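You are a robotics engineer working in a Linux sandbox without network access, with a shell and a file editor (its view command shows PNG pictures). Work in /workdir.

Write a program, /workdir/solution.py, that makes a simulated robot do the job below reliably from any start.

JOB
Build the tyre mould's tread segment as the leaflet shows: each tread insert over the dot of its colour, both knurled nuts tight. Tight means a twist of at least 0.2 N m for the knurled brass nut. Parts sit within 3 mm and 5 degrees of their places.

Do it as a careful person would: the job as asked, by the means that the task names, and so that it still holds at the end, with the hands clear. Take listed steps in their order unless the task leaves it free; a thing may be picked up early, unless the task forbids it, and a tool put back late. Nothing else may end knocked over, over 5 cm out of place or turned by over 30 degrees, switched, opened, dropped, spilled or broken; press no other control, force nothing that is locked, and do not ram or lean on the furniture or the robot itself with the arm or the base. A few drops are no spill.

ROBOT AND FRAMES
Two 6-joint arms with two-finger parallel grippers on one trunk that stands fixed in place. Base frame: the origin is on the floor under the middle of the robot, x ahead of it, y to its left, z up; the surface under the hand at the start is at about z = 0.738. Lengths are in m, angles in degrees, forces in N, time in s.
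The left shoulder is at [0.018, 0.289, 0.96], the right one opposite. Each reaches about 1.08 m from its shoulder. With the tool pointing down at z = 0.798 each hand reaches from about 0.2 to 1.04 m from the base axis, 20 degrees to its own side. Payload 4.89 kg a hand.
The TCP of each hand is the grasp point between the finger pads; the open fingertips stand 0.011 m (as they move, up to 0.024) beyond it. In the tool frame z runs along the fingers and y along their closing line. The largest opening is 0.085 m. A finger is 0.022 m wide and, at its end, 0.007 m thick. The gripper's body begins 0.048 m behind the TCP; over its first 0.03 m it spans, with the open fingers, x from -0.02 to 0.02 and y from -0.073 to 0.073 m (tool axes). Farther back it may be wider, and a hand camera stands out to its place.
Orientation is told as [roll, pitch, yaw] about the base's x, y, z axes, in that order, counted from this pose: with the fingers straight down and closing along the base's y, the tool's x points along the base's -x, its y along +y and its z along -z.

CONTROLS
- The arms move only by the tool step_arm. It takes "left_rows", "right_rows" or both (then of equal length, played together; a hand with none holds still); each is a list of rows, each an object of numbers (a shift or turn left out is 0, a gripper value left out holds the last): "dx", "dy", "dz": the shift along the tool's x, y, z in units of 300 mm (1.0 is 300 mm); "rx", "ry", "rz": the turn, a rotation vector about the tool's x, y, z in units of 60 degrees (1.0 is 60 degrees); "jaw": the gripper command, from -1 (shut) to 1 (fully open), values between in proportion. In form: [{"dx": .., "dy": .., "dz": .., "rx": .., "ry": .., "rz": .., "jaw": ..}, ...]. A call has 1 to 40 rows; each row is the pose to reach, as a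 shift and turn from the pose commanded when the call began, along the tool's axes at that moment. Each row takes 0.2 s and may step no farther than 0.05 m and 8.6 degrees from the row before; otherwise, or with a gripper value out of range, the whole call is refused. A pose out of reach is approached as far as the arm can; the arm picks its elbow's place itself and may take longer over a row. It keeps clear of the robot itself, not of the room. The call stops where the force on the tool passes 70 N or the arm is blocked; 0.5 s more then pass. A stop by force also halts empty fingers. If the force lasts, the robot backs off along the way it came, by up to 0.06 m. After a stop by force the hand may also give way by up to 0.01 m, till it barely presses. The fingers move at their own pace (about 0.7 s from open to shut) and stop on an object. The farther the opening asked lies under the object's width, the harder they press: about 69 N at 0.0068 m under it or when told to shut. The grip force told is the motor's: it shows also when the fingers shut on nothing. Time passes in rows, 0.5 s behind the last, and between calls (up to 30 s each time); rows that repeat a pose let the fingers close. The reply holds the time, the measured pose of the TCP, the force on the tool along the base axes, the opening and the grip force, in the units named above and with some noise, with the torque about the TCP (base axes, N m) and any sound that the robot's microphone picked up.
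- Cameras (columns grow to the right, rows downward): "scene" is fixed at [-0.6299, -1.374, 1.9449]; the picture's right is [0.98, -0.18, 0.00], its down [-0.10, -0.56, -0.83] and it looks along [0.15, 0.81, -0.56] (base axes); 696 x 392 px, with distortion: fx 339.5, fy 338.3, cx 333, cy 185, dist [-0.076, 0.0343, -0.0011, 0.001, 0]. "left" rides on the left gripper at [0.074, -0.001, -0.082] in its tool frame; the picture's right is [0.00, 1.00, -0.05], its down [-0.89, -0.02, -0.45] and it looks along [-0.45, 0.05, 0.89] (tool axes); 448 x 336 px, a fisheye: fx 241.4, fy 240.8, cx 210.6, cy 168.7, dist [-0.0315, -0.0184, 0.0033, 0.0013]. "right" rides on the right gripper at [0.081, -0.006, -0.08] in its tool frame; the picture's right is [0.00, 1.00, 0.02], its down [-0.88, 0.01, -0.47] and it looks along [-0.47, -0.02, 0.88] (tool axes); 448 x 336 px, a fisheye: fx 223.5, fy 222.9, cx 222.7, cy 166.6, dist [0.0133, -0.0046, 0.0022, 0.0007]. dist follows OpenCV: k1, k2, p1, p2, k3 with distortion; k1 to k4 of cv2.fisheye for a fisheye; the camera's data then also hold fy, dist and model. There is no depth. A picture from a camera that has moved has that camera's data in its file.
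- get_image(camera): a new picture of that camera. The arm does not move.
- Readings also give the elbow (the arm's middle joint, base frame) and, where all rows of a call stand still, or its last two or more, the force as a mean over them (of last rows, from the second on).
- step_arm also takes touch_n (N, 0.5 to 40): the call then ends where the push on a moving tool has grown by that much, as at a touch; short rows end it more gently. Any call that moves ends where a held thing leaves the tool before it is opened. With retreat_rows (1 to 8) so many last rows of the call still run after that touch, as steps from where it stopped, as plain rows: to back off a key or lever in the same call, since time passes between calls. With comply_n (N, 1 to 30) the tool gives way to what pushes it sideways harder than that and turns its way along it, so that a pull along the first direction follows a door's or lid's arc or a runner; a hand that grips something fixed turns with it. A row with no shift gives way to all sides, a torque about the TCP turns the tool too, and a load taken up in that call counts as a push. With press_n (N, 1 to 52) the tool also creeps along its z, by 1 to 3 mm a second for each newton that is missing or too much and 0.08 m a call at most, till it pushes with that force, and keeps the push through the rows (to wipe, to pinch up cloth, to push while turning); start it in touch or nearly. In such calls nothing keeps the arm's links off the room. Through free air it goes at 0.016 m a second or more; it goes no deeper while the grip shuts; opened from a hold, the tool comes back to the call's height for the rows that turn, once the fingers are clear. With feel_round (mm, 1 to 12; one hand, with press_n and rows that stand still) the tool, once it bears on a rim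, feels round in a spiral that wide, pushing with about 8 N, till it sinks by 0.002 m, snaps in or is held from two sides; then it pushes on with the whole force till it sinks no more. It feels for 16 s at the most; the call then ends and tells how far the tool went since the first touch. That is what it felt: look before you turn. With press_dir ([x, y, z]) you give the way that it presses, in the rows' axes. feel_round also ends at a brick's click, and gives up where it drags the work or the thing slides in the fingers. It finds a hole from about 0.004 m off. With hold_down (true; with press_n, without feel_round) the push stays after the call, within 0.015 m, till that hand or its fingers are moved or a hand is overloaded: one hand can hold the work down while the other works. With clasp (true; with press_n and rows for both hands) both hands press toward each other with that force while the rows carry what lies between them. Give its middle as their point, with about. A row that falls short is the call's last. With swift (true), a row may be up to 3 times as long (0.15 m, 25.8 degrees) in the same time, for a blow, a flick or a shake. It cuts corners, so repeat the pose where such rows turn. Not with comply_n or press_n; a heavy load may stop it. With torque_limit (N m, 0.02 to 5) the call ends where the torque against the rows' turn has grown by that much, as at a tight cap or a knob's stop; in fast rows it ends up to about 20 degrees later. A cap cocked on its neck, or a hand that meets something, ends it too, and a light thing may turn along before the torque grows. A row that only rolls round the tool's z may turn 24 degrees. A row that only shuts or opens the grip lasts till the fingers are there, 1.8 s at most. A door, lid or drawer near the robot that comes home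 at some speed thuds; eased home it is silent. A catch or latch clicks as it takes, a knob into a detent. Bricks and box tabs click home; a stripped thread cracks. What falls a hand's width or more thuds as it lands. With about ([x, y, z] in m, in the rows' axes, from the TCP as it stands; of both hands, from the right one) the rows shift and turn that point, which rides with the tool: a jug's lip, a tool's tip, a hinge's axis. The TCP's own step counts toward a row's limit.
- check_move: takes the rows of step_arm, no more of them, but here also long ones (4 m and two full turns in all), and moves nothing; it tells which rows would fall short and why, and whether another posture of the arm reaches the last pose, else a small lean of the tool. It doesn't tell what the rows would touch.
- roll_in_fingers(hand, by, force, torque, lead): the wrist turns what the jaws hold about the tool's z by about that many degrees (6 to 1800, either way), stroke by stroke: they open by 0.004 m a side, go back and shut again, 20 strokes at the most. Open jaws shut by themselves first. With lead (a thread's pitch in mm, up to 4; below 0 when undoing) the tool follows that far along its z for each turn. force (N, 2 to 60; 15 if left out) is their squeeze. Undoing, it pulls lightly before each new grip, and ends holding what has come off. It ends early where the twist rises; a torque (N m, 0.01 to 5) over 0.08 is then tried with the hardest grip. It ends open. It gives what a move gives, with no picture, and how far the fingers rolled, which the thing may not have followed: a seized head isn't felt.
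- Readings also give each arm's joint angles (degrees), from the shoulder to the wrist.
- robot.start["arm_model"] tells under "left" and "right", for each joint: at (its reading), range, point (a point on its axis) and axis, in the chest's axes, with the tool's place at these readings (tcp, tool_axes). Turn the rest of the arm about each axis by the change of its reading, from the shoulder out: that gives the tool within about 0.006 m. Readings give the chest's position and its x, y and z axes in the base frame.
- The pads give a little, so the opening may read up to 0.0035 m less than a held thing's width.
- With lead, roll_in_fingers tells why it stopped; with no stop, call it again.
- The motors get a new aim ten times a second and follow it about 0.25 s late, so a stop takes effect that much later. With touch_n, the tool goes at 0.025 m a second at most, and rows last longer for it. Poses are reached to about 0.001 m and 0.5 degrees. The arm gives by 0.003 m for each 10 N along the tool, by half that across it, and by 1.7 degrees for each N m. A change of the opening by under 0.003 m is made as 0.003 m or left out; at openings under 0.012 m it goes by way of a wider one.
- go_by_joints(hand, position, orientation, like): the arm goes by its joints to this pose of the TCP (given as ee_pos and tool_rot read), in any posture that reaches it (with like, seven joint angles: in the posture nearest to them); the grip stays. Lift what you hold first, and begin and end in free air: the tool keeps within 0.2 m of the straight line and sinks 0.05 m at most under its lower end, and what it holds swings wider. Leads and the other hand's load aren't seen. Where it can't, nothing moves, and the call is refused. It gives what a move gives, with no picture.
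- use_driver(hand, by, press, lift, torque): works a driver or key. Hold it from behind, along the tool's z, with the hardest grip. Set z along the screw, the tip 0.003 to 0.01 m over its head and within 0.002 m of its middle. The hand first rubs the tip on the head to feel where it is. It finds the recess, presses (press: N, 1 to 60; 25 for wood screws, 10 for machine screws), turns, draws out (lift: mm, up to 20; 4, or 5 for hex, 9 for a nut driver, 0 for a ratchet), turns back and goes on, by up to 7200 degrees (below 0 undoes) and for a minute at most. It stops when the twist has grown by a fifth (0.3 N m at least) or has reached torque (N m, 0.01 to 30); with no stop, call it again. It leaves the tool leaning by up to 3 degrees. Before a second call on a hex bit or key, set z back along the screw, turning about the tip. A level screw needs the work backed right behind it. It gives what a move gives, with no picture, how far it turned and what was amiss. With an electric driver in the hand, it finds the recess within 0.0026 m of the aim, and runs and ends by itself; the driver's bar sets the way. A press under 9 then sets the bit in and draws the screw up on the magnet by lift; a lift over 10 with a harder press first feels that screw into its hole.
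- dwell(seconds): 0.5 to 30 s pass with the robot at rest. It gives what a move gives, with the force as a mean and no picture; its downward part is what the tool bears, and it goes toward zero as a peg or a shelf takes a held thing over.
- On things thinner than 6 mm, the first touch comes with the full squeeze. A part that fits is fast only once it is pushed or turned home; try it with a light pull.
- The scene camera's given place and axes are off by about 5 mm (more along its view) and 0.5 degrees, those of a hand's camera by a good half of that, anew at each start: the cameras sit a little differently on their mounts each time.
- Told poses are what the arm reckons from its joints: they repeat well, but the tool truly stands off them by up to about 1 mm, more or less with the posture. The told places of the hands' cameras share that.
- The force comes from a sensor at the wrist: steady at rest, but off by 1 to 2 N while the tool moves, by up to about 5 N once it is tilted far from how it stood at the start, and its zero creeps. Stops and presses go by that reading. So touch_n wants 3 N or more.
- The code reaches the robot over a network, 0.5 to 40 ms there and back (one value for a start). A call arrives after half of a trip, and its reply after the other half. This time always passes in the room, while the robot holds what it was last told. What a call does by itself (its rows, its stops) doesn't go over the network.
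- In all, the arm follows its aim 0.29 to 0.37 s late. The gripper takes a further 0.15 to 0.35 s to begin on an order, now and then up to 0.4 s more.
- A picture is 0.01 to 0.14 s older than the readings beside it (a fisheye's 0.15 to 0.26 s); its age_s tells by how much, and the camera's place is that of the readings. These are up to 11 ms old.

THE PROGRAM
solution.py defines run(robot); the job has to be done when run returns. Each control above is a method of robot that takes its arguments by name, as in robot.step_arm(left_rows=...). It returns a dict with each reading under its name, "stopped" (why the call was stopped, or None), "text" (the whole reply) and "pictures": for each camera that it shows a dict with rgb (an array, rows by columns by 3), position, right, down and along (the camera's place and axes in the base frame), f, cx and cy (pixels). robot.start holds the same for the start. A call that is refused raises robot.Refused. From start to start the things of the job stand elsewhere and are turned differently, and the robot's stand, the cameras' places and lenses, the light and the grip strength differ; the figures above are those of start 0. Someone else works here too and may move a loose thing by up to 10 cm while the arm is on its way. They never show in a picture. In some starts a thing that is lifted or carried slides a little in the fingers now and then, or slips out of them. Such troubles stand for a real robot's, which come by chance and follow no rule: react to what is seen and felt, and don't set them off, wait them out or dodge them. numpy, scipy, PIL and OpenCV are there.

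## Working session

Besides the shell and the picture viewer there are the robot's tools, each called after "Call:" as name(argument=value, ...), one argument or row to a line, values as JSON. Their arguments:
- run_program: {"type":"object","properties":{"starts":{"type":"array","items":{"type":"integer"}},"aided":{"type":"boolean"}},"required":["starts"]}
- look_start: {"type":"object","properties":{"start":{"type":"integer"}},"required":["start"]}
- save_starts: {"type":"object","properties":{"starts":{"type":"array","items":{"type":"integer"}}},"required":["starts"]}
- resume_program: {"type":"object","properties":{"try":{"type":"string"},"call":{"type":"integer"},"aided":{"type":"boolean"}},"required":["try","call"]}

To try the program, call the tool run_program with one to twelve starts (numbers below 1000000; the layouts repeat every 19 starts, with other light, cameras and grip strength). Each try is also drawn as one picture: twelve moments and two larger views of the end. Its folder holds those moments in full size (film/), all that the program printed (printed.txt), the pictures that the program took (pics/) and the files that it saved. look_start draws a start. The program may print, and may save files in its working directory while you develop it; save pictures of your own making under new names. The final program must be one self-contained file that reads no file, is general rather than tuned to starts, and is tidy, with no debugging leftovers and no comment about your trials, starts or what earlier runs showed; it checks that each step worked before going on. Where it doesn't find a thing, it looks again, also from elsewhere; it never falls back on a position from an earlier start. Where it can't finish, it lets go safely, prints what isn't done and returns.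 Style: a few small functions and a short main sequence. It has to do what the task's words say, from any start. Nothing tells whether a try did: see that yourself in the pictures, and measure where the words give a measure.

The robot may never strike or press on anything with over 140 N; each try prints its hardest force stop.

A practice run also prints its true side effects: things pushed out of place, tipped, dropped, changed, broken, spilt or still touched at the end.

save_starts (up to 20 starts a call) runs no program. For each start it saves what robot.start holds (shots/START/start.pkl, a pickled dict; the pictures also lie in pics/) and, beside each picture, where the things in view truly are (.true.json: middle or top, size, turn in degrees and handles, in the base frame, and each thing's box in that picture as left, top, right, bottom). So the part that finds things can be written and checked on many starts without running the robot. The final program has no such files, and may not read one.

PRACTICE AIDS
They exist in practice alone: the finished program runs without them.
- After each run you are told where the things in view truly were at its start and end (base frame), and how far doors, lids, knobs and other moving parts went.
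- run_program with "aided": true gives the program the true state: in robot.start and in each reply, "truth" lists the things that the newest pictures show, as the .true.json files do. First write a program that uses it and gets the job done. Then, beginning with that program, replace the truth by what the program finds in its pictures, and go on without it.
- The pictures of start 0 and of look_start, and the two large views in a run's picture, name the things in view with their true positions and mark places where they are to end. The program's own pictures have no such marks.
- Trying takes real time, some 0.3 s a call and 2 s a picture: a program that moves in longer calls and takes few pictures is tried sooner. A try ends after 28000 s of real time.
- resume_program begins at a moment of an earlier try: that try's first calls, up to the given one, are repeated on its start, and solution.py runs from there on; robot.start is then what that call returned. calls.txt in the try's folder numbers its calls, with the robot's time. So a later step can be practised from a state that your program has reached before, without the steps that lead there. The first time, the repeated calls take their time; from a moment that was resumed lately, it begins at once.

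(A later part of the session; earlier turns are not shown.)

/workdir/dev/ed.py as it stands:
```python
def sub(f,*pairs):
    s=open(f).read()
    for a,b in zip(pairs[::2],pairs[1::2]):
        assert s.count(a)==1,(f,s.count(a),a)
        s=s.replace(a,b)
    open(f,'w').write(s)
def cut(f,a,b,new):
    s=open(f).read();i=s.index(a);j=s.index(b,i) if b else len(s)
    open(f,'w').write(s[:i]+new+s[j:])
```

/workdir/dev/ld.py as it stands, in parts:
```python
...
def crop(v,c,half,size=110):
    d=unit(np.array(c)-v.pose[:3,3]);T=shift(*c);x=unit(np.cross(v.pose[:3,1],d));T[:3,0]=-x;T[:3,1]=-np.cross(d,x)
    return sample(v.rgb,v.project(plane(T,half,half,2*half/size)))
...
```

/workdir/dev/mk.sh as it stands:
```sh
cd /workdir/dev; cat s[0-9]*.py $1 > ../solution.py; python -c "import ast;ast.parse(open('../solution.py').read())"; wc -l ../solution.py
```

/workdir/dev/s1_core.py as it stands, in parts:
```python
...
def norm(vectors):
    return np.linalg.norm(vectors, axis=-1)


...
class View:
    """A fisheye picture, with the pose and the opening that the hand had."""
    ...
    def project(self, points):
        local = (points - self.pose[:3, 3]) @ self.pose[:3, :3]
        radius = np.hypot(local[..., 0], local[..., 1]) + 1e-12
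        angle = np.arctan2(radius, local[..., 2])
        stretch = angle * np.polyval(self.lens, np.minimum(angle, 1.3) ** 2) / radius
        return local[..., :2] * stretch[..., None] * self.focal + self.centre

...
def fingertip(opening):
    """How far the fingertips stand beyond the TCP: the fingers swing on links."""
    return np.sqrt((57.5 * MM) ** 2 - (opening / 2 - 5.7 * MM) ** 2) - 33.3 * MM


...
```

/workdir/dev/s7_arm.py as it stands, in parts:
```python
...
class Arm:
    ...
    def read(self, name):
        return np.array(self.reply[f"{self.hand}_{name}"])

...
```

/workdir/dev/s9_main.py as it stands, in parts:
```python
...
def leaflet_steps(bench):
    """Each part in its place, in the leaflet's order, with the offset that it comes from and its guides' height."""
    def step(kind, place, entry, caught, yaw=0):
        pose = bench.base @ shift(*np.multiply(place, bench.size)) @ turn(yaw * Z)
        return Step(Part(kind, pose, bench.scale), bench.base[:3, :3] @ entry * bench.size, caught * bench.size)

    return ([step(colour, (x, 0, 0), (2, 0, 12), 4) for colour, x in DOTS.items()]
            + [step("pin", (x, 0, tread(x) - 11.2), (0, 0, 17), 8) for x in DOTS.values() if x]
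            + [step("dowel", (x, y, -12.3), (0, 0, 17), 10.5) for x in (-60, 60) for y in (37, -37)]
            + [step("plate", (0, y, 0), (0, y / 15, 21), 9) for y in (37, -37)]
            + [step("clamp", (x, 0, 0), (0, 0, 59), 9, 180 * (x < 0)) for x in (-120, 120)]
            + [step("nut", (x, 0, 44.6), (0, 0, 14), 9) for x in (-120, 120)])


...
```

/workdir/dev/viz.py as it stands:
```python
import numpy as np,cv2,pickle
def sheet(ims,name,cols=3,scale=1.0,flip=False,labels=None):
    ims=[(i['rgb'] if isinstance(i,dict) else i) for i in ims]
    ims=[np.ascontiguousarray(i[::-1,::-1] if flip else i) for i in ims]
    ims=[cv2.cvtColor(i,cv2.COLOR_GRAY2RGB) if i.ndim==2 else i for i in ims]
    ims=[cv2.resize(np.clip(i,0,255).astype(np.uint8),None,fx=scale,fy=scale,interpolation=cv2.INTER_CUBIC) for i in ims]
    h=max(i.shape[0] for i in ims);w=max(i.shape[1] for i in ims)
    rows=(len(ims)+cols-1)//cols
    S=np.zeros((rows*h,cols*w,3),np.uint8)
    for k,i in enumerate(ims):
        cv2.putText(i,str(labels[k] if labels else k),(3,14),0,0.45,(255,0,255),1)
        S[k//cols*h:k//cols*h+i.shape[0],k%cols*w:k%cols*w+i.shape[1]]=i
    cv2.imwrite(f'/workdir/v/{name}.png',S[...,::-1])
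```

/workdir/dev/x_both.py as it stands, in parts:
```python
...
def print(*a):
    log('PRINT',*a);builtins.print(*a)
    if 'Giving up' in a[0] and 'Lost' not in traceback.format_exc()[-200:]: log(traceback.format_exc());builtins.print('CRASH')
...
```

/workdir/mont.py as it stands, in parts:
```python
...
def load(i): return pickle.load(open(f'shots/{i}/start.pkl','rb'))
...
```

```bash
cd /workdir/runs; awk '/== way nut/{c++} c>=2' 016_start110/log.txt | grep -E "way|revise|hold|press 12|PRINT|inspect|FOLLOW|shut" | cut -c1-150 | head -40; cd 027_start2013/pics; python - <<'EOF'
import glob, json, cv2, numpy as np
ps = sorted(glob.glob('*.png'), key=lambda p: int(p.split('_')[0]))
calls = [int(l.split()[0]) for l in open('../calls.txt') if 'get_image' in l]
got = [p for p in ps if 'scene' not in p]
print(len(calls), len(got), got[-50:])
EOF
```

```text
[635 1142s] == way nut l0w27.4l0 l0w27.4l0 direct
[639 1160s]   shut 19.4 -> 26.8 F45.1 [-1.3 -3.7 -0.6] [ 0.2 -0.6 -0.1  0.2 -0.  -0. ]
[647 1289s]   FOLLOW [ 0.5  4.8 -1.4]
[647 1289s]   inspect nut ABSENT  T:[ 6.3 -0.2 -0.4] y0 t0/0
[654 1300s] revise nut 0.83 -> nut 0.78 3 at [ 201.9 -203.6  -25.1] T:[-0.5  0.1 -1.2] y0 t0/0
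[654 1300s] == way nut r3w27.4l0 r3w27.4l0 direct
[657 1312s]   shut 19.4 -> 27.9 F58.3 [0.2 0.5 0. ] [-0.1 -0.1 -0.1 -0.3  0.4  0. ]
[660 1318s]   hold  w27.9 T:[ 0.2 -0.2  0.6] y0 t1/0
[664 1324s]   press 12  [  0.6   0.2 -14.1   0.   -0.    0. ] [ 1.8 -1.5 10.4] 
[665 1324s]   hold  w27.9 T:[0.5 0.4 0.5] y0 t0/0
[667 1340s]   hold  w27.9 T:[0.5 0.  0.5] y0 t0/0
[669 1358s]   hold  w27.9 T:[ 0.6 -0.3  0.5] y0 t0/0
[669 1358s] PRINT Trying again: the nut did not go in.
[681 1383s]   inspect nut ABSENT  T:[ 6.3 -0.2 -0.4] y0 t0/0
[687 1389s] revise nut 0.40 -> nut 0.89 3 at [-245.5 -101.8  -13.8] T:[-0.2 -0.4 -0.6] y0 t0/0
[687 1389s] == way nut l3w27.4l0 l3w27.4l0 direct
[691 1401s]   shut 19.4 -> 27.9 F57.8 [-0.5 -0.7 -0.5] [ 0.3 -0.   0.6 -0.   0.  -0.5]
[694 1405s]   hold  w27.9 T:[-0.4 -0.5 -0.3] y0 t1/1
[697 1410s]   press 12  [ -0.1  -0.2 -13.    0.   -0.    0. ] [-3.7 -0.2 12.5] 
[698 1410s]   hold  w27.9 T:[-0.2 -0.2 -0.5] y0 t0/0
[700 1427s]   hold  w27.9 T:[-0.4  0.3 -0.5] y0 t0/0
[702 1444s]   hold  w27.9 T:[ 0.1  0.2 -0.2] y0 t0/0
[702 1444s] PRINT Trying again: the nut did not go in.
[714 1466s]   inspect nut ABSENT  T:[ 6.3 -0.2 -0.4] y0 t0/0
[720 1472s] revise nut 0.40 -> nut 0.89 3 at [-245.5 -100.4  -13.8] T:[ 0.4 -0.4 -0.6] y0 t0/0
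[720 1472s] == way nut l3w27.4l0 l3w27.4l0 direct
[723 1482s]   shut 19.4 -> 27.9 F58.0 [-0.4 -0.4 -0.1] [ 0.1  0.  -0.1  0.  -0.   0.5]
[726 1487s]   hold  w27.9 T:[-0.3  0.2  0.4] y0 t0/0
[730 1492s]   press 12  [ -0.1  -0.1 -14.1  -0.2  -0.1   0. ] [-3.4  0.7 12.6] 
[731 1492s]   hold  w27.9 T:[-0.1  0.   0.6] y0 t0/0
[733 1510s]   hold  w27.9 T:[-0.8  0.2  0.5] y0 t0/0
[735 1526s]   hold  w27.9 T:[-0.  -0.5  0.4] y0 t0/0
[735 1526s] PRINT Trying again: the nut did not go in.
[747 1549s]   FOLLOW [ 7.6  4.9 -1.5]
[747 1549s]   inspect nut [-0.7 -0.7 -0.6  0.  -0.  -0. ] 0.87 T:[-0.8 -0.6 -0.4] y0 t0/0
[747 1549s] == way nut l5w27.4l0 l5w27.4l0 direct
[750 1561s]   shut 19.4 -> 28.4 F58.0 [-3.4 -2.7 -0.4] [-0.1 -0.3 -0.1  0.   0.1 -0. ]
[757 1579s]   inspect nut [-0.6 -0.9 -0.2  0.   0.  -0. ] 0.86 T:[-0.8 -0.6 -0.4] y0 t0/0
[763 1586s] revise nut 0.40 -> nut 0.88 3 at [-245.1 -100.2  -13.8] T:[ 0.3  0.  -0.6] y0 t0/0
[763 1586s] == way nut l3w27.4l0 l3w27.4l0 direct
232 234 ['682_left.png', '684_left.png', '686_left.png', '692_left.png', '696_left.png', '699_left.png', '701_left.png', '709_right.png', '711_right.png', '713_right.png', '715_right.png', '717_right.png', '719_right.png', '721_right.png', '723_right.png', '725_right.png', '727_right.png', '729_right.png', '731_right.png', '733_right.png', '736_left.png', '738_left.png', '740_left.png', '742_left.png', '744_left.png', '746_left.png', '749_left.png', '751_left.png', '753_left.png', '755_left.png', '757_left.png', '759_left.png', '761_left.png', '767_left.png', '772_left.png', '774_left.png', '776_left.png', '784_right.png', '786_right.png', '789_right.png', '792_left.png', '794_left.png', '796_left.png', '803_left.png', '810_left.png', '812_left.png', '814_left.png', '825_right.png', '827_right.png', '829_right.png']
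```

```bash
cd /workdir/runs/027_start2013/pics; python - <<'EOF'
import sys; sys.path.insert(0, '/workdir/dev')
from ld import *
import json
ps = sorted(glob.glob('*.png'), key=lambda p: int(p.split('_')[0]))
calls = [int(l.split()[0]) for l in open('../calls.txt') if 'get_image' in l]
got = dict(zip(calls, [p for p in ps if 'scene' not in p][2:]))
J = lambda c: json.load(open(got[c][:-4] + '.json'))
ref = {}
for c in (621, 623, 625, 654, 656, 658, 728, 730, 732, 752, 754, 756, 765, 767, 769):
    ref.setdefault(got[c].split('_')[1], []).append(J(c)['position'][2])
s = 0.95
for c in (609, 611, 613, 642, 644, 646, 716, 718, 720):
    h = J(c)['position'][2] - np.median(ref[got[c].split('_')[1]]) + 0.065 + 3.35e-3 * s - fingertip(0.0275)
    print(c, got[c], 'above home %.1f mm' % (h * 1000), 'limit %.1f' % (9 * s))
t = [cv2.resize(cv2.imread(got[c])[110:336, 90:350], None, fx=1.5, fy=1.5) for c in (613, 646, 720)]
cv2.imwrite('/tmp/a.png', np.hstack(t))
EOF
```

```text
609 662_right.png above home 9.4 mm limit 8.5
611 665_right.png above home 8.0 mm limit 8.5
613 667_right.png above home 7.4 mm limit 8.5
642 696_left.png above home 8.6 mm limit 8.5
644 699_left.png above home 8.5 mm limit 8.5
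646 701_left.png above home 7.8 mm limit 8.5
716 772_left.png above home 8.2 mm limit 8.5
718 774_left.png above home 7.6 mm limit 8.5
720 776_left.png above home 7.6 mm limit 8.5
```

View /tmp/a.png

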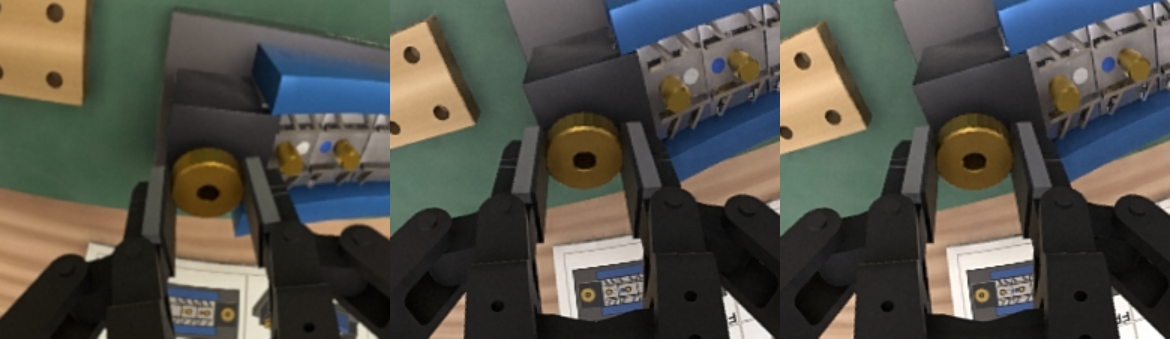

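```bash
cd /workdir/runs; python - <<'EOF'
import glob, re, collections, numpy as np
H = collections.defaultdict(list)
for r in glob.glob('016_*') + glob.glob('017_*'):
    L = open(r + '/log.txt').read().splitlines()
    s = float([re.search(r'\] (0\.\d+|1\.\d+) \[', l).group(1) for l in L if '] bench' in l][0])
    for l in L:
        if '== way' in l:
            k = l.split('== way ')[1].split()[0]; k = k if k in ('pin', 'dowel', 'plate', 'clamp', 'nut') else 'insert'
        m = re.search(r'  press 12 +\[([^\]]*)\]', l)
        if m: H[k].append(-float(m.group(1).split()[2]) / s)
for k, lim in dict(insert=4, pin=8, dowel=10.5, plate=9, clamp=9, nut=9).items():
    print(k, 'limit', lim, dict(sorted(collections.Counter(int(round(h)) for h in H[k]).items())))
EOF
```

```text
insert limit 4 {-1: 4, 0: 87, 1: 7, 2: 1, 5: 1}
pin limit 8 {-2: 1, 0: 47, 1: 29, 2: 1, 8: 1, 12: 1}
dowel limit 10.5 {0: 10, 1: 6, 2: 1, 3: 3, 4: 5, 5: 6, 6: 6, 7: 8, 8: 7, 9: 17, 10: 11}
plate limit 9 {0: 2, 1: 16, 2: 16, 3: 1, 4: 2, 6: 1, 20: 1, 21: 1}
clamp limit 9 {0: 12, 1: 3, 5: 1, 11: 1, 13: 1, 16: 1, 18: 1, 33: 1, 34: 4, 35: 11, 50: 1, 52: 1, 53: 1, 54: 2}
nut limit 9 {4: 1, 6: 5, 7: 14, 8: 14, 9: 5, 10: 1, 14: 1, 15: 2}
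```

```bash
cd /workdir/dev; python - <<'EOF'
from ed import *
sub('s9_main.py', '(x, 0, 44.6), (0, 0, 14), 9)', '(x, 0, 44.6), (0, 0, 14), 11.5)')
EOF
bash mk.sh; diff final_018.py ../solution.py; cp ../solution.py final_028.py; md5sum ../solution.py; grep -n -E "open\(|pickle|truth|import os" ../solution.py
```

```text
1321 ../solution.py
1256c1256
<             + [step("nut", (x, 0, 44.6), (0, 0, 14), 9) for x in (-120, 120)])
---
>             + [step("nut", (x, 0, 44.6), (0, 0, 14), 11.5) for x in (-120, 120)])
ea9a6a060db75cdb75a0459cba9d3965  ../solution.py
```

Call:
run_program(
  starts=[2013,3000,3001,3002,3003,3004,3005,3006,3007,3008,3009,3014],
)

```text
start 2013: the program ran to its end; ended at 1490 s after 630 calls; force stops 0; side effects: none; picture: runs/028_start2013/film.png
truly, at the start (base frame, m): red-dot tread insert middle [0.365, 0.416, 0.767], turned -6.0 degrees; brass stud pin middle [0.373, -0.28, 0.767], turned -173.0 degrees; yellow-dot tread insert middle [0.457, 0.227, 0.769], turned -1.0 degrees; brass stud pin middle [0.639, 0.01, 0.756], turned -5.0 degrees; green-dot tread insert middle [0.58, 0.291, 0.767], turned 3.0 degrees; blue-dot tread insert middle [0.381, 0.313, 0.769], turned 93.0 degrees; brass stud pin middle [0.417, -0.248, 0.767], turned -24.0 degrees; white-dot tread insert middle [0.476, 0.319, 0.772], turned 121.0 degrees; brass stud pin middle [0.629, -0.06, 0.756], turned -47.0 degrees; steel dowel middle [0.425, -0.179, 0.768], turned -161.0 degrees; steel dowel middle [0.645, -0.133, 0.757], turned -84.0 degrees; steel dowel middle [0.609, -0.097, 0.768], turned -161.0 degrees; blue shoulder plate middle [0.407, 0.147, 0.778], turned 81.0 degrees; black end clamp middle [0.567, -0.173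, 0.776], turned 96.0 degrees; blue shoulder plate middle [0.371, -0.045, 0.778], turned -31.0 degrees; black end clamp middle [0.684, -0.27, 0.764], turned 158.0 degrees
truly, at the end (base frame, m): red-dot tread insert middle [0.513, 0.122, 0.793], turned -89.0 degrees; brass stud pin middle [0.516, 0.01, 0.799], turned -81.0 degrees; yellow-dot tread insert middle [0.514, 0.087, 0.79], turned -89.0 degrees; brass stud pin middle [0.514, 0.087, 0.799], turned -93.0 degrees; green-dot tread insert middle [0.515, 0.05, 0.788], turned -89.0 degrees; blue-dot tread insert middle [0.516, 0.01, 0.79], turned -89.0 degrees; brass stud pin middle [0.513, 0.123, 0.806], turned 67.0 degrees; white-dot tread insert middle [0.517, -0.025, 0.793], turned -89.0 degrees; brass stud pin middle [0.517, -0.025, 0.807], turned 30.0 degrees; blue shoulder plate middle [0.55, 0.05, 0.799], turned 91.0 degrees; black end clamp middle [0.518, -0.059, 0.797], turned -89.0 degrees; blue shoulder plate middle [0.48, 0.05, 0.799], turned 91.0 degrees; black end clamp middle [0.513, 0.159, 0.797], turned 91.0 degrees; knurled brass nut middle [0.518, -0.065, 0.825], turned -6.0 degrees; knurled brass nut middle [0.512, 0.164, 0.825], turned -32.0 degrees; teal work t-shirt middle [0.657, 0.761, 0.758], its own corners (two of the hem, then the upper outer ends) [[0.608, 0.917, 0.756], [0.7, 0.92, 0.757], [0.756, 0.819, 0.757], [0.555, 0.814, 0.757]], the middle of its top edge [0.652, 0.944, 0.749], 29% lying open
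The tread segment is built and both nuts are tight.

start 3000: the program ran to its end; ended at 1515 s after 789 calls; force stops 0; side effects: none; picture: runs/028_start3000/film.png
truly, at the start (base frame, m): red-dot tread insert middle [0.853, 0.172, 0.766], turned 7.0 degrees; yellow-dot tread insert middle [0.647, 0.231, 0.768], turned 116.0 degrees; brass stud pin middle [0.745, -0.243, 0.766], turned -136.0 degrees; green-dot tread insert middle [0.78, 0.246, 0.766], turned 41.0 degrees; blue-dot tread insert middle [0.583, 0.277, 0.768], turned -91.0 degrees; brass stud pin middle [0.708, -0.264, 0.766], turned 99.0 degrees; white-dot tread insert middle [0.676, 0.295, 0.771], turned -116.0 degrees; brass stud pin middle [0.655, -0.222, 0.748], turned -64.0 degrees; steel dowel middle [0.907, -0.075, 0.747], turned 101.0 degrees; steel dowel middle [0.62, -0.229, 0.756], turned 27.0 degrees; steel dowel middle [0.86, -0.052, 0.767], turned 102.0 degrees; steel dowel middle [0.683, -0.188, 0.767], turned -178.0 degrees; blue shoulder plate middle [0.608, 0.059, 0.777], turned -84.0 degrees; black end clamp middle [0.997, -0.22, 0.763], turned 179.0 degrees; blue shoulder plate middle [0.652, -0.108, 0.777], turned -15.0 degrees; black end clamp middle [0.888, -0.191, 0.775], turned -93.0 degrees
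truly, at the end (base frame, m): red-dot tread insert middle [0.754, 0.076, 0.792], turned -75.0 degrees; brass stud pin middle [0.782, -0.031, 0.798], turned 74.0 degrees; yellow-dot tread insert middle [0.762, 0.042, 0.788], turned -74.0 degrees; brass stud pin middle [0.762, 0.042, 0.798], turned -30.0 degrees; green-dot tread insert middle [0.772, 0.007, 0.786], turned -75.0 degrees; blue-dot tread insert middle [0.781, -0.031, 0.789], turned -76.0 degrees; brass stud pin middle [0.754, 0.077, 0.805], turned -156.0 degrees; white-dot tread insert middle [0.791, -0.065, 0.792], turned -75.0 degrees; brass stud pin middle [0.791, -0.065, 0.805], turned 93.0 degrees; steel dowel middle [0.82, -0.039, 0.776], turned -109.0 degrees; steel dowel middle [0.62, -0.229, 0.756], turned 27.0 degrees; steel dowel middle [0.724, 0.052, 0.776], turned 100.0 degrees; blue shoulder plate middle [0.609, 0.059, 0.777], turned -84.0 degrees; black end clamp middle [0.997, -0.22, 0.763], turned 179.0 degrees; blue shoulder plate middle [0.652, -0.108, 0.777], turned -15.0 degrees; black end clamp middle [0.888, -0.191, 0.775], turned -93.0 degrees
Trying again: the fingers did not find the pin.
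Trying again: there is no way to grip the dowel.
Trying again: there is no way to grip the dowel.
Giving up: no loose dowel was found. Not done: dowel, plate, plate, clamp, clamp, nut, nut.

start 3001: the program ran to its end; ended at 1645 s after 663 calls; force stops 0; side effects: none; picture: runs/028_start3001/film.png
truly, at the start (base frame, m): red-dot tread insert middle [0.364, 0.418, 0.766], turned -7.0 degrees; brass stud pin middle [0.373, -0.28, 0.767], turned -173.0 degrees; yellow-dot tread insert middle [0.457, 0.227, 0.769], turned -1.0 degrees; brass stud pin middle [0.639, 0.01, 0.756], turned -5.0 degrees; green-dot tread insert middle [0.58, 0.291, 0.767], turned 3.0 degrees; blue-dot tread insert middle [0.381, 0.313, 0.769], turned 93.0 degrees; brass stud pin middle [0.417, -0.248, 0.767], turned -24.0 degrees; white-dot tread insert middle [0.476, 0.319, 0.772], turned 121.0 degrees; brass stud pin middle [0.629, -0.06, 0.756], turned -47.0 degrees; steel dowel middle [0.596, -0.269, 0.768], turned -38.0 degrees; steel dowel middle [0.425, -0.179, 0.768], turned -161.0 degrees; steel dowel middle [0.645, -0.133, 0.757], turned -84.0 degrees; steel dowel middle [0.609, -0.097, 0.768], turned -161.0 degrees; blue shoulder plate middle [0.407, 0.147, 0.778], turned 81.0 degrees; black end clamp middle [0.567, -0.173, 0.776], turned 96.0 degrees; blue shoulder plate middle [0.371, -0.045, 0.778], turned -31.0 degrees
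truly, at the end (base frame, m): red-dot tread insert middle [0.521, 0.108, 0.793], turned -89.0 degrees; brass stud pin middle [0.522, 0.072, 0.799], turned -82.0 degrees; yellow-dot tread insert middle [0.522, 0.072, 0.79], turned -89.0 degrees; brass stud pin middle [0.523, -0.005, 0.799], turned -95.0 degrees; green-dot tread insert middle [0.522, 0.035, 0.788], turned -89.0 degrees; blue-dot tread insert middle [0.523, -0.005, 0.79], turned -89.0 degrees; brass stud pin middle [0.522, 0.108, 0.806], turned 66.0 degrees; white-dot tread insert middle [0.523, -0.04, 0.793], turned -89.0 degrees; brass stud pin middle [0.523, -0.04, 0.807], turned 29.0 degrees; blue shoulder plate middle [0.557, 0.036, 0.799], turned 91.0 degrees; black end clamp middle [0.524, -0.074, 0.797], turned -89.0 degrees; blue shoulder plate middle [0.487, 0.035, 0.799], turned 91.0 degrees; black end clamp middle [0.521, 0.145, 0.797], turned 91.0 degrees; knurled brass nut middle [0.523, -0.079, 0.825], turned -16.0 degrees; knurled brass nut middle [0.521, 0.15, 0.825], turned -60.0 degrees; teal work t-shirt middle [0.657, 0.761, 0.758], its own corners (two of the hem, then the upper outer ends) [[0.608, 0.917, 0.756], [0.7, 0.92, 0.757], [0.756, 0.819, 0.757], [0.555, 0.814, 0.757]], the middle of its top edge [0.652, 0.944, 0.749], 29% lying open
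Trying again: the nut wandered off between the fingers.
Trying again: the nut wandered off between the fingers.
The tread segment is built and both nuts are tight.

start 3002: the program ran to its end; ended at 1632 s after 712 calls; force stops 0; side effects: none; picture: runs/028_start3002/film.png
truly, at the start (base frame, m): red-dot tread insert middle [0.672, 0.267, 0.761], turned 155.0 degrees; brass stud pin middle [0.675, -0.236, 0.744], turned -106.0 degrees; yellow-dot tread insert middle [0.546, 0.23, 0.764], turned 171.0 degrees; brass stud pin middle [0.351, -0.342, 0.751], turned 167.0 degrees; green-dot tread insert middle [0.698, 0.067, 0.762], turned 85.0 degrees; blue-dot tread insert middle [0.604, 0.114, 0.764], turned 58.0 degrees; brass stud pin middle [0.346, -0.26, 0.751], turned -104.0 degrees; white-dot tread insert middle [0.624, 0.213, 0.768], turned 111.0 degrees; brass stud pin middle [0.349, -0.218, 0.751], turned 91.0 degrees; steel dowel middle [0.686, -0.177, 0.752], turned 43.0 degrees; steel dowel middle [0.561, -0.409, 0.763], turned -8.0 degrees; steel dowel middle [0.646, -0.202, 0.763], turned -145.0 degrees; steel dowel middle [0.578, -0.264, 0.763], turned 138.0 degrees; blue shoulder plate middle [0.464, 0.126, 0.771], turned 28.0 degrees; black end clamp middle [0.667, -0.44, 0.759], turned -101.0 degrees; blue shoulder plate middle [0.416, -0.083, 0.771], turned -68.0 degrees
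truly, at the end (base frame, m): red-dot tread insert middle [0.604, -0.028, 0.788], turned -103.0 degrees; brass stud pin middle [0.57, -0.173, 0.802], turned 113.0 degrees; yellow-dot tread insert middle [0.596, -0.062, 0.785], turned -103.0 degrees; brass stud pin middle [0.604, -0.028, 0.801], turned -102.0 degrees; green-dot tread insert middle [0.587, -0.099, 0.783], turned -103.0 degrees; blue-dot tread insert middle [0.578, -0.138, 0.785], turned -103.0 degrees; brass stud pin middle [0.595, -0.063, 0.794], turned -27.0 degrees; white-dot tread insert middle [0.57, -0.173, 0.788], turned -103.0 degrees; brass stud pin middle [0.577, -0.138, 0.795], turned 155.0 degrees; blue shoulder plate middle [0.553, -0.091, 0.794], turned -103.0 degrees; black end clamp middle [0.612, 0.007, 0.792], turned 77.0 degrees; blue shoulder plate middle [0.622, -0.107, 0.794], turned -103.0 degrees; black end clamp middle [0.562, -0.206, 0.792], turned -104.0 degrees; knurled brass nut middle [0.614, 0.013, 0.82], turned 46.0 degrees; knurled brass nut middle [0.561, -0.211, 0.82], turned 74.0 degrees
The tread segment is built and both nuts are tight.

start 3003: the program ran to its end; ended at 1646 s after 720 calls; force stops 0; side effects: none; picture: runs/028_start3003/film.png
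truly, at the start (base frame, m): red-dot tread insert middle [0.596, -0.33, 0.765], turned 87.0 degrees; brass stud pin middle [0.372, -0.145, 0.748], turned 161.0 degrees; yellow-dot tread insert middle [0.677, 0.218, 0.761], turned -163.0 degrees; brass stud pin middle [0.481, -0.252, 0.76], turned 148.0 degrees; green-dot tread insert middle [0.785, 0.248, 0.759], turned -95.0 degrees; blue-dot tread insert middle [0.654, 0.285, 0.762], turned -154.0 degrees; brass stud pin middle [0.668, -0.19, 0.76], turned -82.0 degrees; white-dot tread insert middle [0.596, 0.238, 0.765], turned -14.0 degrees; brass stud pin middle [0.345, -0.253, 0.748], turned -98.0 degrees; steel dowel middle [0.53, -0.02, 0.76], turned 98.0 degrees; steel dowel middle [0.729, -0.089, 0.739], turned 84.0 degrees; steel dowel middle [0.675, -0.249, 0.749], turned -85.0 degrees; steel dowel middle [0.686, -0.353, 0.749], turned -110.0 degrees; blue shoulder plate middle [0.513, 0.154, 0.771], turned 77.0 degrees; black end clamp middle [0.385, -0.03, 0.758], turned -20.0 degrees; blue shoulder plate middle [0.463, -0.118, 0.771], turned 68.0 degrees
truly, at the end (base frame, m): red-dot tread insert middle [0.629, 0.065, 0.787], turned -104.0 degrees; brass stud pin middle [0.591, -0.086, 0.801], turned -93.0 degrees; yellow-dot tread insert middle [0.62, 0.028, 0.783], turned -104.0 degrees; brass stud pin middle [0.629, 0.065, 0.801], turned -121.0 degrees; green-dot tread insert middle [0.61, -0.01, 0.781], turned -104.0 degrees; blue-dot tread insert middle [0.601, -0.05, 0.784], turned -104.0 degrees; brass stud pin middle [0.62, 0.028, 0.793], turned -21.0 degrees; white-dot tread insert middle [0.591, -0.086, 0.787], turned -104.0 degrees; brass stud pin middle [0.6, -0.05, 0.794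], turned -22.0 degrees; blue shoulder plate middle [0.575, -0.001, 0.793], turned 76.0 degrees; black end clamp middle [0.584, -0.121, 0.791], turned -104.0 degrees; blue shoulder plate middle [0.647, -0.018, 0.793], turned 76.0 degrees; black end clamp middle [0.639, 0.102, 0.791], turned 76.0 degrees; knurled brass nut middle [0.639, 0.107, 0.82], turned -69.0 degrees; knurled brass nut middle [0.582, -0.127, 0.82], turned -92.0 degrees
The tread segment is built and both nuts are tight.

start 3004: the program ran to its end; ended at 1483 s after 625 calls; force stops 0; side effects: none; picture: runs/028_start3004/film.png
truly, at the start (base frame, m): red-dot tread insert middle [0.626, 0.16, 0.763], turned 35.0 degrees; brass stud pin middle [0.43, -0.202, 0.758], turned -138.0 degrees; yellow-dot tread insert middle [0.409, 0.168, 0.759], turned 69.0 degrees; brass stud pin middle [0.67, -0.107, 0.758], turned -174.0 degrees; green-dot tread insert middle [0.458, 0.318, 0.752], turned -174.0 degrees; blue-dot tread insert middle [0.5, 0.239, 0.76], turned 41.0 degrees; brass stud pin middle [0.403, -0.37, 0.746], turned 166.0 degrees; white-dot tread insert middle [0.546, 0.159, 0.763], turned 126.0 degrees; brass stud pin middle [0.401, -0.16, 0.746], turned 173.0 degrees; steel dowel middle [0.41, -0.302, 0.747], turned 82.0 degrees; steel dowel middle [0.495, -0.249, 0.758], turned 57.0 degrees; steel dowel middle [0.434, -0.23, 0.758], turned 82.0 degrees; steel dowel middle [0.683, -0.069, 0.747], turned -134.0 degrees; blue shoulder plate middle [0.477, 0.041, 0.769], turned 94.0 degrees; black end clamp middle [0.475, -0.352, 0.766], turned 145.0 degrees; blue shoulder plate middle [0.464, -0.182, 0.769], turned 91.0 degrees
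truly, at the end (base frame, m): red-dot tread insert middle [0.568, 0.03, 0.784], turned -87.0 degrees; brass stud pin middle [0.576, -0.119, 0.797], turned 169.0 degrees; yellow-dot tread insert middle [0.57, -0.006, 0.78], turned -87.0 degrees; brass stud pin middle [0.574, -0.083, 0.79], turned -98.0 degrees; green-dot tread insert middle [0.572, -0.043, 0.778], turned -87.0 degrees; blue-dot tread insert middle [0.573, -0.083, 0.781], turned -88.0 degrees; brass stud pin middle [0.569, -0.005, 0.79], turned -85.0 degrees; white-dot tread insert middle [0.576, -0.119, 0.784], turned -87.0 degrees; brass stud pin middle [0.568, 0.031, 0.797], turned -109.0 degrees; blue shoulder plate middle [0.537, -0.045, 0.79], turned 93.0 degrees; black end clamp middle [0.566, 0.067, 0.787], turned 93.0 degrees; blue shoulder plate middle [0.607, -0.041, 0.79], turned 93.0 degrees; black end clamp middle [0.577, -0.153, 0.787], turned -87.0 degrees; knurled brass nut middle [0.566, 0.072, 0.816], turned 135.0 degrees; knurled brass nut middle [0.578, -0.159, 0.816], turned -27.0 degrees; teal work t-shirt middle [0.682, 0.677, 0.748], its own corners (two of the hem, then the upper outer ends) [[0.626, 0.831, 0.746], [0.718, 0.838, 0.747], [0.778, 0.739, 0.747], [0.578, 0.726, 0.747]], the middle of its top edge [0.67, 0.86, 0.739], 29% lying open
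Trying again: the nut wandered off between the fingers.
The tread segment is built and both nuts are tight.

start 3005: the program ran to its end; ended at 1518 s after 636 calls; force stops 0; side effects: none; picture: runs/028_start3005/film.png
truly, at the start (base frame, m): red-dot tread insert middle [0.528, 0.382, 0.769], turned -171.0 degrees; brass stud pin middle [0.455, 0.019, 0.769], turned 38.0 degrees; yellow-dot tread insert middle [0.488, 0.301, 0.77], turned -128.0 degrees; brass stud pin middle [0.62, -0.304, 0.769], turned -104.0 degrees; green-dot tread insert middle [0.72, 0.314, 0.768], turned 147.0 degrees; blue-dot tread insert middle [0.657, 0.248, 0.771], turned 47.0 degrees; brass stud pin middle [0.43, -0.206, 0.769], turned 135.0 degrees; white-dot tread insert middle [0.629, 0.315, 0.774], turned -30.0 degrees; brass stud pin middle [0.375, -0.243, 0.758], turned 141.0 degrees; steel dowel middle [0.694, -0.072, 0.769], turned -49.0 degrees; steel dowel middle [0.392, -0.009, 0.758], turned 50.0 degrees; steel dowel middle [0.359, -0.289, 0.758], turned -47.0 degrees; steel dowel middle [0.498, -0.248, 0.769], turned -137.0 degrees; blue shoulder plate middle [0.503, 0.117, 0.78], turned -98.0 degrees; black end clamp middle [0.647, -0.214, 0.777], turned 94.0 degrees; blue shoulder plate middle [0.462, -0.09, 0.78], turned 82.0 degrees
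truly, at the end (base frame, m): red-dot tread insert middle [0.612, 0.083, 0.794], turned -98.0 degrees; brass stud pin middle [0.607, 0.047, 0.8], turned -29.0 degrees; yellow-dot tread insert middle [0.607, 0.048, 0.791], turned -97.0 degrees; brass stud pin middle [0.612, 0.083, 0.807], turned -20.0 degrees; green-dot tread insert middle [0.603, 0.011, 0.789], turned -98.0 degrees; blue-dot tread insert middle [0.598, -0.027, 0.791], turned -98.0 degrees; brass stud pin middle [0.593, -0.063, 0.808], turned -171.0 degrees; white-dot tread insert middle [0.593, -0.063, 0.794], turned -97.0 degrees; brass stud pin middle [0.598, -0.027, 0.8], turned -155.0 degrees; blue shoulder plate middle [0.569, 0.016, 0.8], turned -97.0 degrees; black end clamp middle [0.59, -0.096, 0.798], turned -96.0 degrees; blue shoulder plate middle [0.638, 0.008, 0.8], turned 83.0 degrees; black end clamp middle [0.616, 0.118, 0.798], turned 81.0 degrees; knurled brass nut middle [0.589, -0.101, 0.825], turned 17.0 degrees; knurled brass nut middle [0.617, 0.124, 0.825], turned 143.0 degrees
The tread segment is built and both nuts are tight.

start 3006: the program ran to its end; ended at 1588 s after 692 calls; force stops 0; side effects: none; picture: runs/028_start3006/film.png
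truly, at the start (base frame, m): red-dot tread insert middle [0.649, -0.245, 0.77], turned 163.0 degrees; brass stud pin middle [0.604, -0.266, 0.765], turned 20.0 degrees; yellow-dot tread insert middle [0.468, 0.232, 0.766], turned 137.0 degrees; brass stud pin middle [0.406, -0.279, 0.765], turned -175.0 degrees; green-dot tread insert middle [0.486, 0.301, 0.76], turned -41.0 degrees; blue-dot tread insert middle [0.498, 0.129, 0.766], turned 93.0 degrees; brass stud pin middle [0.377, -0.333, 0.753], turned -159.0 degrees; white-dot tread insert middle [0.666, 0.144, 0.77], turned -90.0 degrees; brass stud pin middle [0.356, -0.359, 0.753], turned 141.0 degrees; steel dowel middle [0.485, -0.268, 0.765], turned 17.0 degrees; steel dowel middle [0.629, -0.132, 0.765], turned -5.0 degrees; steel dowel middle [0.653, -0.377, 0.765], turned 35.0 degrees; steel dowel middle [0.683, -0.204, 0.745], turned -88.0 degrees; blue shoulder plate middle [0.431, 0.054, 0.776], turned 83.0 degrees; black end clamp middle [0.53, 0.195, 0.773], turned -59.0 degrees; blue shoulder plate middle [0.428, -0.16, 0.776], turned 77.0 degrees
truly, at the end (base frame, m): red-dot tread insert middle [0.559, 0.007, 0.791], turned -91.0 degrees; brass stud pin middle [0.559, 0.007, 0.804], turned 108.0 degrees; yellow-dot tread insert middle [0.559, -0.029, 0.787], turned -91.0 degrees; brass stud pin middle [0.558, -0.029, 0.797], turned -146.0 degrees; green-dot tread insert middle [0.558, -0.067, 0.785], turned -92.0 degrees; blue-dot tread insert middle [0.557, -0.107, 0.788], turned -92.0 degrees; brass stud pin middle [0.556, -0.107, 0.797], turned -86.0 degrees; white-dot tread insert middle [0.556, -0.144, 0.791], turned -91.0 degrees; brass stud pin middle [0.556, -0.144, 0.805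], turned -115.0 degrees; blue shoulder plate middle [0.522, -0.066, 0.797], turned 89.0 degrees; black end clamp middle [0.555, -0.179, 0.794], turned -91.0 degrees; blue shoulder plate middle [0.593, -0.068, 0.797], turned 89.0 degrees; black end clamp middle [0.56, 0.045, 0.794], turned 88.0 degrees; knurled brass nut middle [0.56, 0.05, 0.823], turned 114.0 degrees; knurled brass nut middle [0.555, -0.184, 0.823], turned 121.0 degrees
Trying again: the plate slipped out of the fingers.
The tread segment is built and both nuts are tight.

start 3007: the program ran to its end; ended at 1449 s after 656 calls; force stops 0; side effects: none; picture: runs/028_start3007/film.png
truly, at the start (base frame, m): red-dot tread insert middle [0.512, 0.362, 0.774], turned 170.0 degrees; brass stud pin middle [0.646, 0.076, 0.758], turned 76.0 degrees; yellow-dot tread insert middle [0.432, 0.365, 0.77], turned -90.0 degrees; brass stud pin middle [0.384, -0.194, 0.758], turned -125.0 degrees; green-dot tread insert middle [0.575, 0.484, 0.765], turned 19.0 degrees; blue-dot tread insert middle [0.423, 0.429, 0.771], turned -50.0 degrees; brass stud pin middle [0.678, -0.06, 0.758], turned -5.0 degrees; white-dot tread insert middle [0.337, 0.407, 0.774], turned -60.0 degrees; brass stud pin middle [0.625, 0.041, 0.769], turned -77.0 degrees; steel dowel middle [0.321, 0.104, 0.758], turned -114.0 degrees; steel dowel middle [0.442, 0.095, 0.769], turned 39.0 degrees; steel dowel middle [0.505, -0.161, 0.769], turned 70.0 degrees; steel dowel middle [0.394, -0.093, 0.758], turned -141.0 degrees; blue shoulder plate middle [0.341, 0.237, 0.778], turned -46.0 degrees; black end clamp middle [0.629, -0.025, 0.777], turned 163.0 degrees; blue shoulder plate middle [0.419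, 0.055, 0.78], turned 105.0 degrees
truly, at the end (base frame, m): red-dot tread insert middle [0.507, 0.227, 0.795], turned -80.0 degrees; brass stud pin middle [0.513, 0.192, 0.801], turned 27.0 degrees; yellow-dot tread insert middle [0.513, 0.192, 0.791], turned -79.0 degrees; brass stud pin middle [0.533, 0.082, 0.808], turned -39.0 degrees; green-dot tread insert middle [0.519, 0.156, 0.789], turned -79.0 degrees; blue-dot tread insert middle [0.526, 0.117, 0.791], turned -80.0 degrees; brass stud pin middle [0.527, 0.117, 0.801], turned 111.0 degrees; white-dot tread insert middle [0.533, 0.082, 0.795], turned -79.0 degrees; brass stud pin middle [0.507, 0.227, 0.807], turned -141.0 degrees; blue shoulder plate middle [0.486, 0.15, 0.8], turned -80.0 degrees; black end clamp middle [0.5, 0.262, 0.798], turned 100.0 degrees; blue shoulder plate middle [0.553, 0.162, 0.8], turned 100.0 degrees; black end clamp middle [0.538, 0.05, 0.798], turned -79.0 degrees; knurled brass nut middle [0.499, 0.267, 0.826], turned -85.0 degrees; knurled brass nut middle [0.54, 0.044, 0.826], turned -76.0 degrees; teal work t-shirt middle [0.55, 0.88, 0.759], its own corners (two of the hem, then the upper outer ends) [[0.478, 1.027, 0.757], [0.568, 1.044, 0.759], [0.639, 0.953, 0.759], [0.442, 0.917, 0.758]], the middle of its top edge [0.518, 1.061, 0.751], 29% lying open
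The tread segment is built and both nuts are tight.

start 3008: the program ran to its end; ended at 1497 s after 640 calls; force stops 0; side effects: none; picture: runs/028_start3008/film.png
truly, at the start (base frame, m): red-dot tread insert middle [0.645, 0.233, 0.769], turned -170.0 degrees; brass stud pin middle [0.389, -0.078, 0.752], turned -143.0 degrees; yellow-dot tread insert middle [0.421, 0.323, 0.765], turned 168.0 degrees; brass stud pin middle [0.613, -0.271, 0.763], turned -158.0 degrees; green-dot tread insert middle [0.61, 0.37, 0.763], turned 157.0 degrees; blue-dot tread insert middle [0.512, 0.333, 0.765], turned 11.0 degrees; brass stud pin middle [0.692, -0.143, 0.752], turned -167.0 degrees; white-dot tread insert middle [0.503, 0.227, 0.769], turned -90.0 degrees; brass stud pin middle [0.417, -0.189, 0.752], turned 96.0 degrees; steel dowel middle [0.632, -0.223, 0.764], turned -5.0 degrees; steel dowel middle [0.393, -0.24, 0.752], turned 168.0 degrees; steel dowel middle [0.722, -0.293, 0.752], turned 180.0 degrees; steel dowel middle [0.418, -0.254, 0.743], turned -84.0 degrees; blue shoulder plate middle [0.413, 0.162, 0.775], turned -84.0 degrees; black end clamp middle [0.676, -0.077, 0.772], turned 102.0 degrees; blue shoulder plate middle [0.445, -0.088, 0.775], turned 86.0 degrees
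truly, at the end (base frame, m): red-dot tread insert middle [0.555, 0.094, 0.79], turned -84.0 degrees; brass stud pin middle [0.559, 0.058, 0.796], turned -78.0 degrees; yellow-dot tread insert middle [0.559, 0.058, 0.786], turned -85.0 degrees; brass stud pin middle [0.555, 0.094, 0.803], turned 117.0 degrees; green-dot tread insert middle [0.563, 0.02, 0.784], turned -86.0 degrees; blue-dot tread insert middle [0.567, -0.021, 0.787], turned -85.0 degrees; brass stud pin middle [0.57, -0.057, 0.804], turned -86.0 degrees; white-dot tread insert middle [0.57, -0.057, 0.79], turned -85.0 degrees; brass stud pin middle [0.567, -0.021, 0.796], turned -19.0 degrees; blue shoulder plate middle [0.527, 0.017, 0.796], turned -85.0 degrees; black end clamp middle [0.574, -0.092, 0.793], turned -84.0 degrees; blue shoulder plate middle [0.599, 0.023, 0.796], turned 96.0 degrees; black end clamp middle [0.552, 0.132, 0.793], turned 96.0 degrees; knurled brass nut middle [0.574, -0.098, 0.822], turned 11.0 degrees; knurled brass nut middle [0.551, 0.137, 0.822], turned 151.0 degrees; teal work t-shirt middle [0.651, 0.74, 0.753], its own corners (two of the hem, then the upper outer ends) [[0.591, 0.892, 0.751], [0.682, 0.901, 0.752], [0.745, 0.804, 0.753], [0.546, 0.785, 0.752]], the middle of its top edge [0.633, 0.922, 0.744], 29% lying open
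The tread segment is built and both nuts are tight.

start 3009: the program ran to its end; ended at 1860 s after 848 calls; force stops 0; side effects: none; picture: runs/028_start3009/film.png
truly, at the start (base frame, m): red-dot tread insert middle [0.597, 0.23, 0.76], turned -88.0 degrees; brass stud pin middle [0.438, -0.315, 0.755], turned 105.0 degrees; yellow-dot tread insert middle [0.414, 0.215, 0.756], turned 175.0 degrees; brass stud pin middle [0.624, -0.135, 0.744], turned -119.0 degrees; green-dot tread insert middle [0.594, 0.359, 0.743], turned 177.0 degrees; blue-dot tread insert middle [0.48, 0.294, 0.757], turned -95.0 degrees; brass stud pin middle [0.576, -0.337, 0.755], turned -138.0 degrees; white-dot tread insert middle [0.417, 0.287, 0.76], turned -162.0 degrees; brass stud pin middle [0.378, -0.248, 0.755], turned -47.0 degrees; steel dowel middle [0.345, -0.051, 0.744], turned -62.0 degrees; steel dowel middle [0.592, -0.111, 0.755], turned -62.0 degrees; steel dowel middle [0.6, -0.048, 0.755], turned -61.0 degrees; steel dowel middle [0.637, -0.166, 0.744], turned -143.0 degrees; blue shoulder plate middle [0.36, 0.096, 0.764], turned -48.0 degrees; black end clamp middle [0.583, -0.259, 0.763], turned -168.0 degrees; blue shoulder plate middle [0.409, -0.096, 0.766], turned -92.0 degrees
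truly, at the end (base frame, m): red-dot tread insert middle [0.522, 0.06, 0.781], turned -93.0 degrees; brass stud pin middle [0.522, 0.025, 0.787], turned -169.0 degrees; yellow-dot tread insert middle [0.522, 0.025, 0.777], turned -93.0 degrees; brass stud pin middle [0.516, -0.087, 0.794], turned -1.0 degrees; green-dot tread insert middle [0.52, -0.012, 0.775], turned -93.0 degrees; blue-dot tread insert middle [0.518, -0.052, 0.778], turned -92.0 degrees; brass stud pin middle [0.519, -0.051, 0.787], turned -59.0 degrees; white-dot tread insert middle [0.516, -0.088, 0.781], turned -93.0 degrees; brass stud pin middle [0.522, 0.06, 0.794], turned 32.0 degrees; blue shoulder plate middle [0.555, -0.014, 0.787], turned -92.0 degrees; black end clamp middle [0.524, 0.096, 0.784], turned 87.0 degrees; blue shoulder plate middle [0.485, -0.011, 0.787], turned -93.0 degrees; black end clamp middle [0.515, -0.122, 0.784], turned -92.0 degrees; knurled brass nut middle [0.515, -0.127, 0.812], turned -46.0 degrees; knurled brass nut middle [0.525, 0.102, 0.812], turned 164.0 degrees; teal work t-shirt middle [0.71, 0.687, 0.745], its own corners (two of the hem, then the upper outer ends) [[0.672, 0.847, 0.743], [0.764, 0.843, 0.745], [0.812, 0.738, 0.745], [0.612, 0.747, 0.744]], the middle of its top edge [0.718, 0.871, 0.737], 29% lying open
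Trying again: the plate slipped out of the fingers.
Trying again: the clamp slipped out of the fingers.
Trying again: the nut slipped out of the fingers.
The tread segment is built and both nuts are tight.

start 3014: the program ran to its end; ended at 1594 s after 704 calls; force stops 0; side effects: none; picture: runs/028_start3014/film.png
truly, at the start (base frame, m): red-dot tread insert middle [0.763, 0.328, 0.758], turned 113.0 degrees; brass stud pin middle [0.387, -0.099, 0.747], turned -103.0 degrees; yellow-dot tread insert middle [0.528, 0.268, 0.759], turned -177.0 degrees; brass stud pin middle [0.708, -0.342, 0.747], turned -66.0 degrees; green-dot tread insert middle [0.715, 0.241, 0.758], turned 3.0 degrees; blue-dot tread insert middle [0.636, 0.291, 0.76], turned 51.0 degrees; brass stud pin middle [0.398, -0.034, 0.747], turned -15.0 degrees; white-dot tread insert middle [0.595, 0.195, 0.763], turned 64.0 degrees; brass stud pin middle [0.593, -0.312, 0.758], turned -99.0 degrees; steel dowel middle [0.672, -0.117, 0.759], turned 39.0 degrees; steel dowel middle [0.688, -0.074, 0.759], turned -154.0 degrees; steel dowel middle [0.461, -0.235, 0.759], turned 73.0 degrees; steel dowel middle [0.447, -0.091, 0.759], turned 1.0 degrees; blue shoulder plate middle [0.508, 0.1, 0.769], turned 79.0 degrees; black end clamp middle [0.672, -0.202, 0.766], turned -27.0 degrees; blue shoulder plate middle [0.469, -0.117, 0.769], turned 71.0 degrees
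truly, at the end (base frame, m): red-dot tread insert middle [0.633, 0.029, 0.784], turned -103.0 degrees; brass stud pin middle [0.607, -0.082, 0.79], turned -35.0 degrees; yellow-dot tread insert middle [0.625, -0.006, 0.781], turned -103.0 degrees; brass stud pin middle [0.6, -0.116, 0.798], turned 11.0 degrees; green-dot tread insert middle [0.617, -0.043, 0.779], turned -103.0 degrees; blue-dot tread insert middle [0.608, -0.081, 0.781], turned -103.0 degrees; brass stud pin middle [0.625, -0.006, 0.79], turned 32.0 degrees; white-dot tread insert middle [0.599, -0.116, 0.784], turned -103.0 degrees; brass stud pin middle [0.632, 0.029, 0.797], turned -2.0 degrees; blue shoulder plate middle [0.582, -0.035, 0.79], turned 77.0 degrees; black end clamp middle [0.593, -0.15, 0.787], turned -103.0 degrees; blue shoulder plate middle [0.651, -0.051, 0.79], turned 77.0 degrees; black end clamp middle [0.641, 0.065, 0.787], turned 77.0 degrees; knurled brass nut middle [0.642, 0.071, 0.816], turned 27.0 degrees; knurled brass nut middle [0.591, -0.155, 0.816], turned -57.0 degrees
Trying again: the nut wandered off between the fingers.
Trying again: the nut slipped out of the fingers.
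The tread segment is built and both nuts are tight.
```

```bash
cd /workdir/dev; cat > raw.py <<'EOF'
from ld import *
import json
def raw_views(run):
    ps = sorted(glob.glob(f'/workdir/runs/{run}/pics/*.png'), key=lambda p: int(os.path.basename(p).split('_')[0]))
    ps = [p for p in ps if 'scene' not in p][2:]
    calls = [int(l.split()[0]) for l in open(f'/workdir/runs/{run}/calls.txt') if 'get_image' in l]
    return [(c, p, json.load(open(p[:-4] + '.json'))) for c, p in zip(calls, ps)]
def raw_view(c, p, j, tool=np.eye(4), frame=np.eye(4), mount=np.eye(4)):
    v = View(dict(j, rgb=cv2.imread(p)[..., ::-1]), tool, 0.085, frame, mount); v.n = c; v.hand = 'left' if 'left' in p else 'right'
    return v
EOF
python - <<'EOF'
from raw import *
R = raw_views('028_start3000')
print(' '.join(f"{c}{p.split('_')[-1][0]}({j['position'][0]:.2f},{j['position'][1]:.2f})" for c, p, j in R if c > 380 and j['position'][2] < 0.97))
d = np.array([0.62, -0.229, 0.756]); t = []
for c, p, j in R:
    if norm(np.subtract(j['position'], d)) < 0.3:
        v = raw_view(c, p, j); uv = v.project(d[None])[0]
        if 20 < uv[0] < 430 and 10 < uv[1] < 250:
            im = np.ascontiguousarray(crop(v, d, 0.05, 200)[:200, :200].clip(0, 255).astype(np.uint8)[..., ::-1]); cv2.putText(im, str(c), (3, 14), 0, 0.5, (0, 0, 255), 1); t.append(im)
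t = t[::max(1, len(t) // 12)][:12]
while len(t) % 6: t.append(0 * t[0])
cv2.imwrite('/tmp/a.png', np.vstack([np.hstack(t[i:i + 6]) for i in range(0, len(t), 6)]))
EOF
```

```text
391l(0.63,0.16) 393l(0.57,0.21) 395l(0.62,0.31) 409r(0.80,-0.14) 415r(0.78,-0.15) 417r(0.68,-0.09) 419r(0.74,0.02) 421r(0.68,-0.27) 423r(0.58,-0.21) 425r(0.64,-0.11) 431r(0.72,0.06) 446r(0.78,-0.02) 448r(0.69,0.05) 450r(0.72,0.13) 452r(0.82,-0.15) 454r(0.76,-0.07) 456r(0.78,0.02) 463r(0.64,0.04) 478r(0.71,-0.03) 480r(0.62,0.03) 482r(0.67,0.13) 484r(0.87,-0.17) 486r(0.81,-0.10) 488r(0.80,-0.02) 499l(0.61,0.17) 501l(0.57,0.21) 503l(0.62,0.31) 517r(0.74,-0.05) 532r(0.81,-0.13) 534r(0.71,-0.06) 536r(0.74,0.03) 550r(0.89,-0.31) 580r(0.74,-0.14) 582r(0.65,-0.08) 584r(0.70,0.02) 586r(0.88,-0.27) 588r(0.81,-0.19) 590r(0.84,-0.10) 596r(0.74,-0.14) 598r(0.65,-0.08) 600r(0.70,0.02) 614r(0.89,-0.32) 644r(0.89,-0.30) 646r(0.83,-0.23) 648r(0.85,-0.13) 654r(0.74,-0.14) 656r(0.65,-0.08) 658r(0.70,0.02) 672r(0.89,-0.33) 734r(0.89,-0.31) 742r(0.74,-0.14) 744r(0.65,-0.08) 746r(0.71,0.02) 760r(0.89,-0.32)
```

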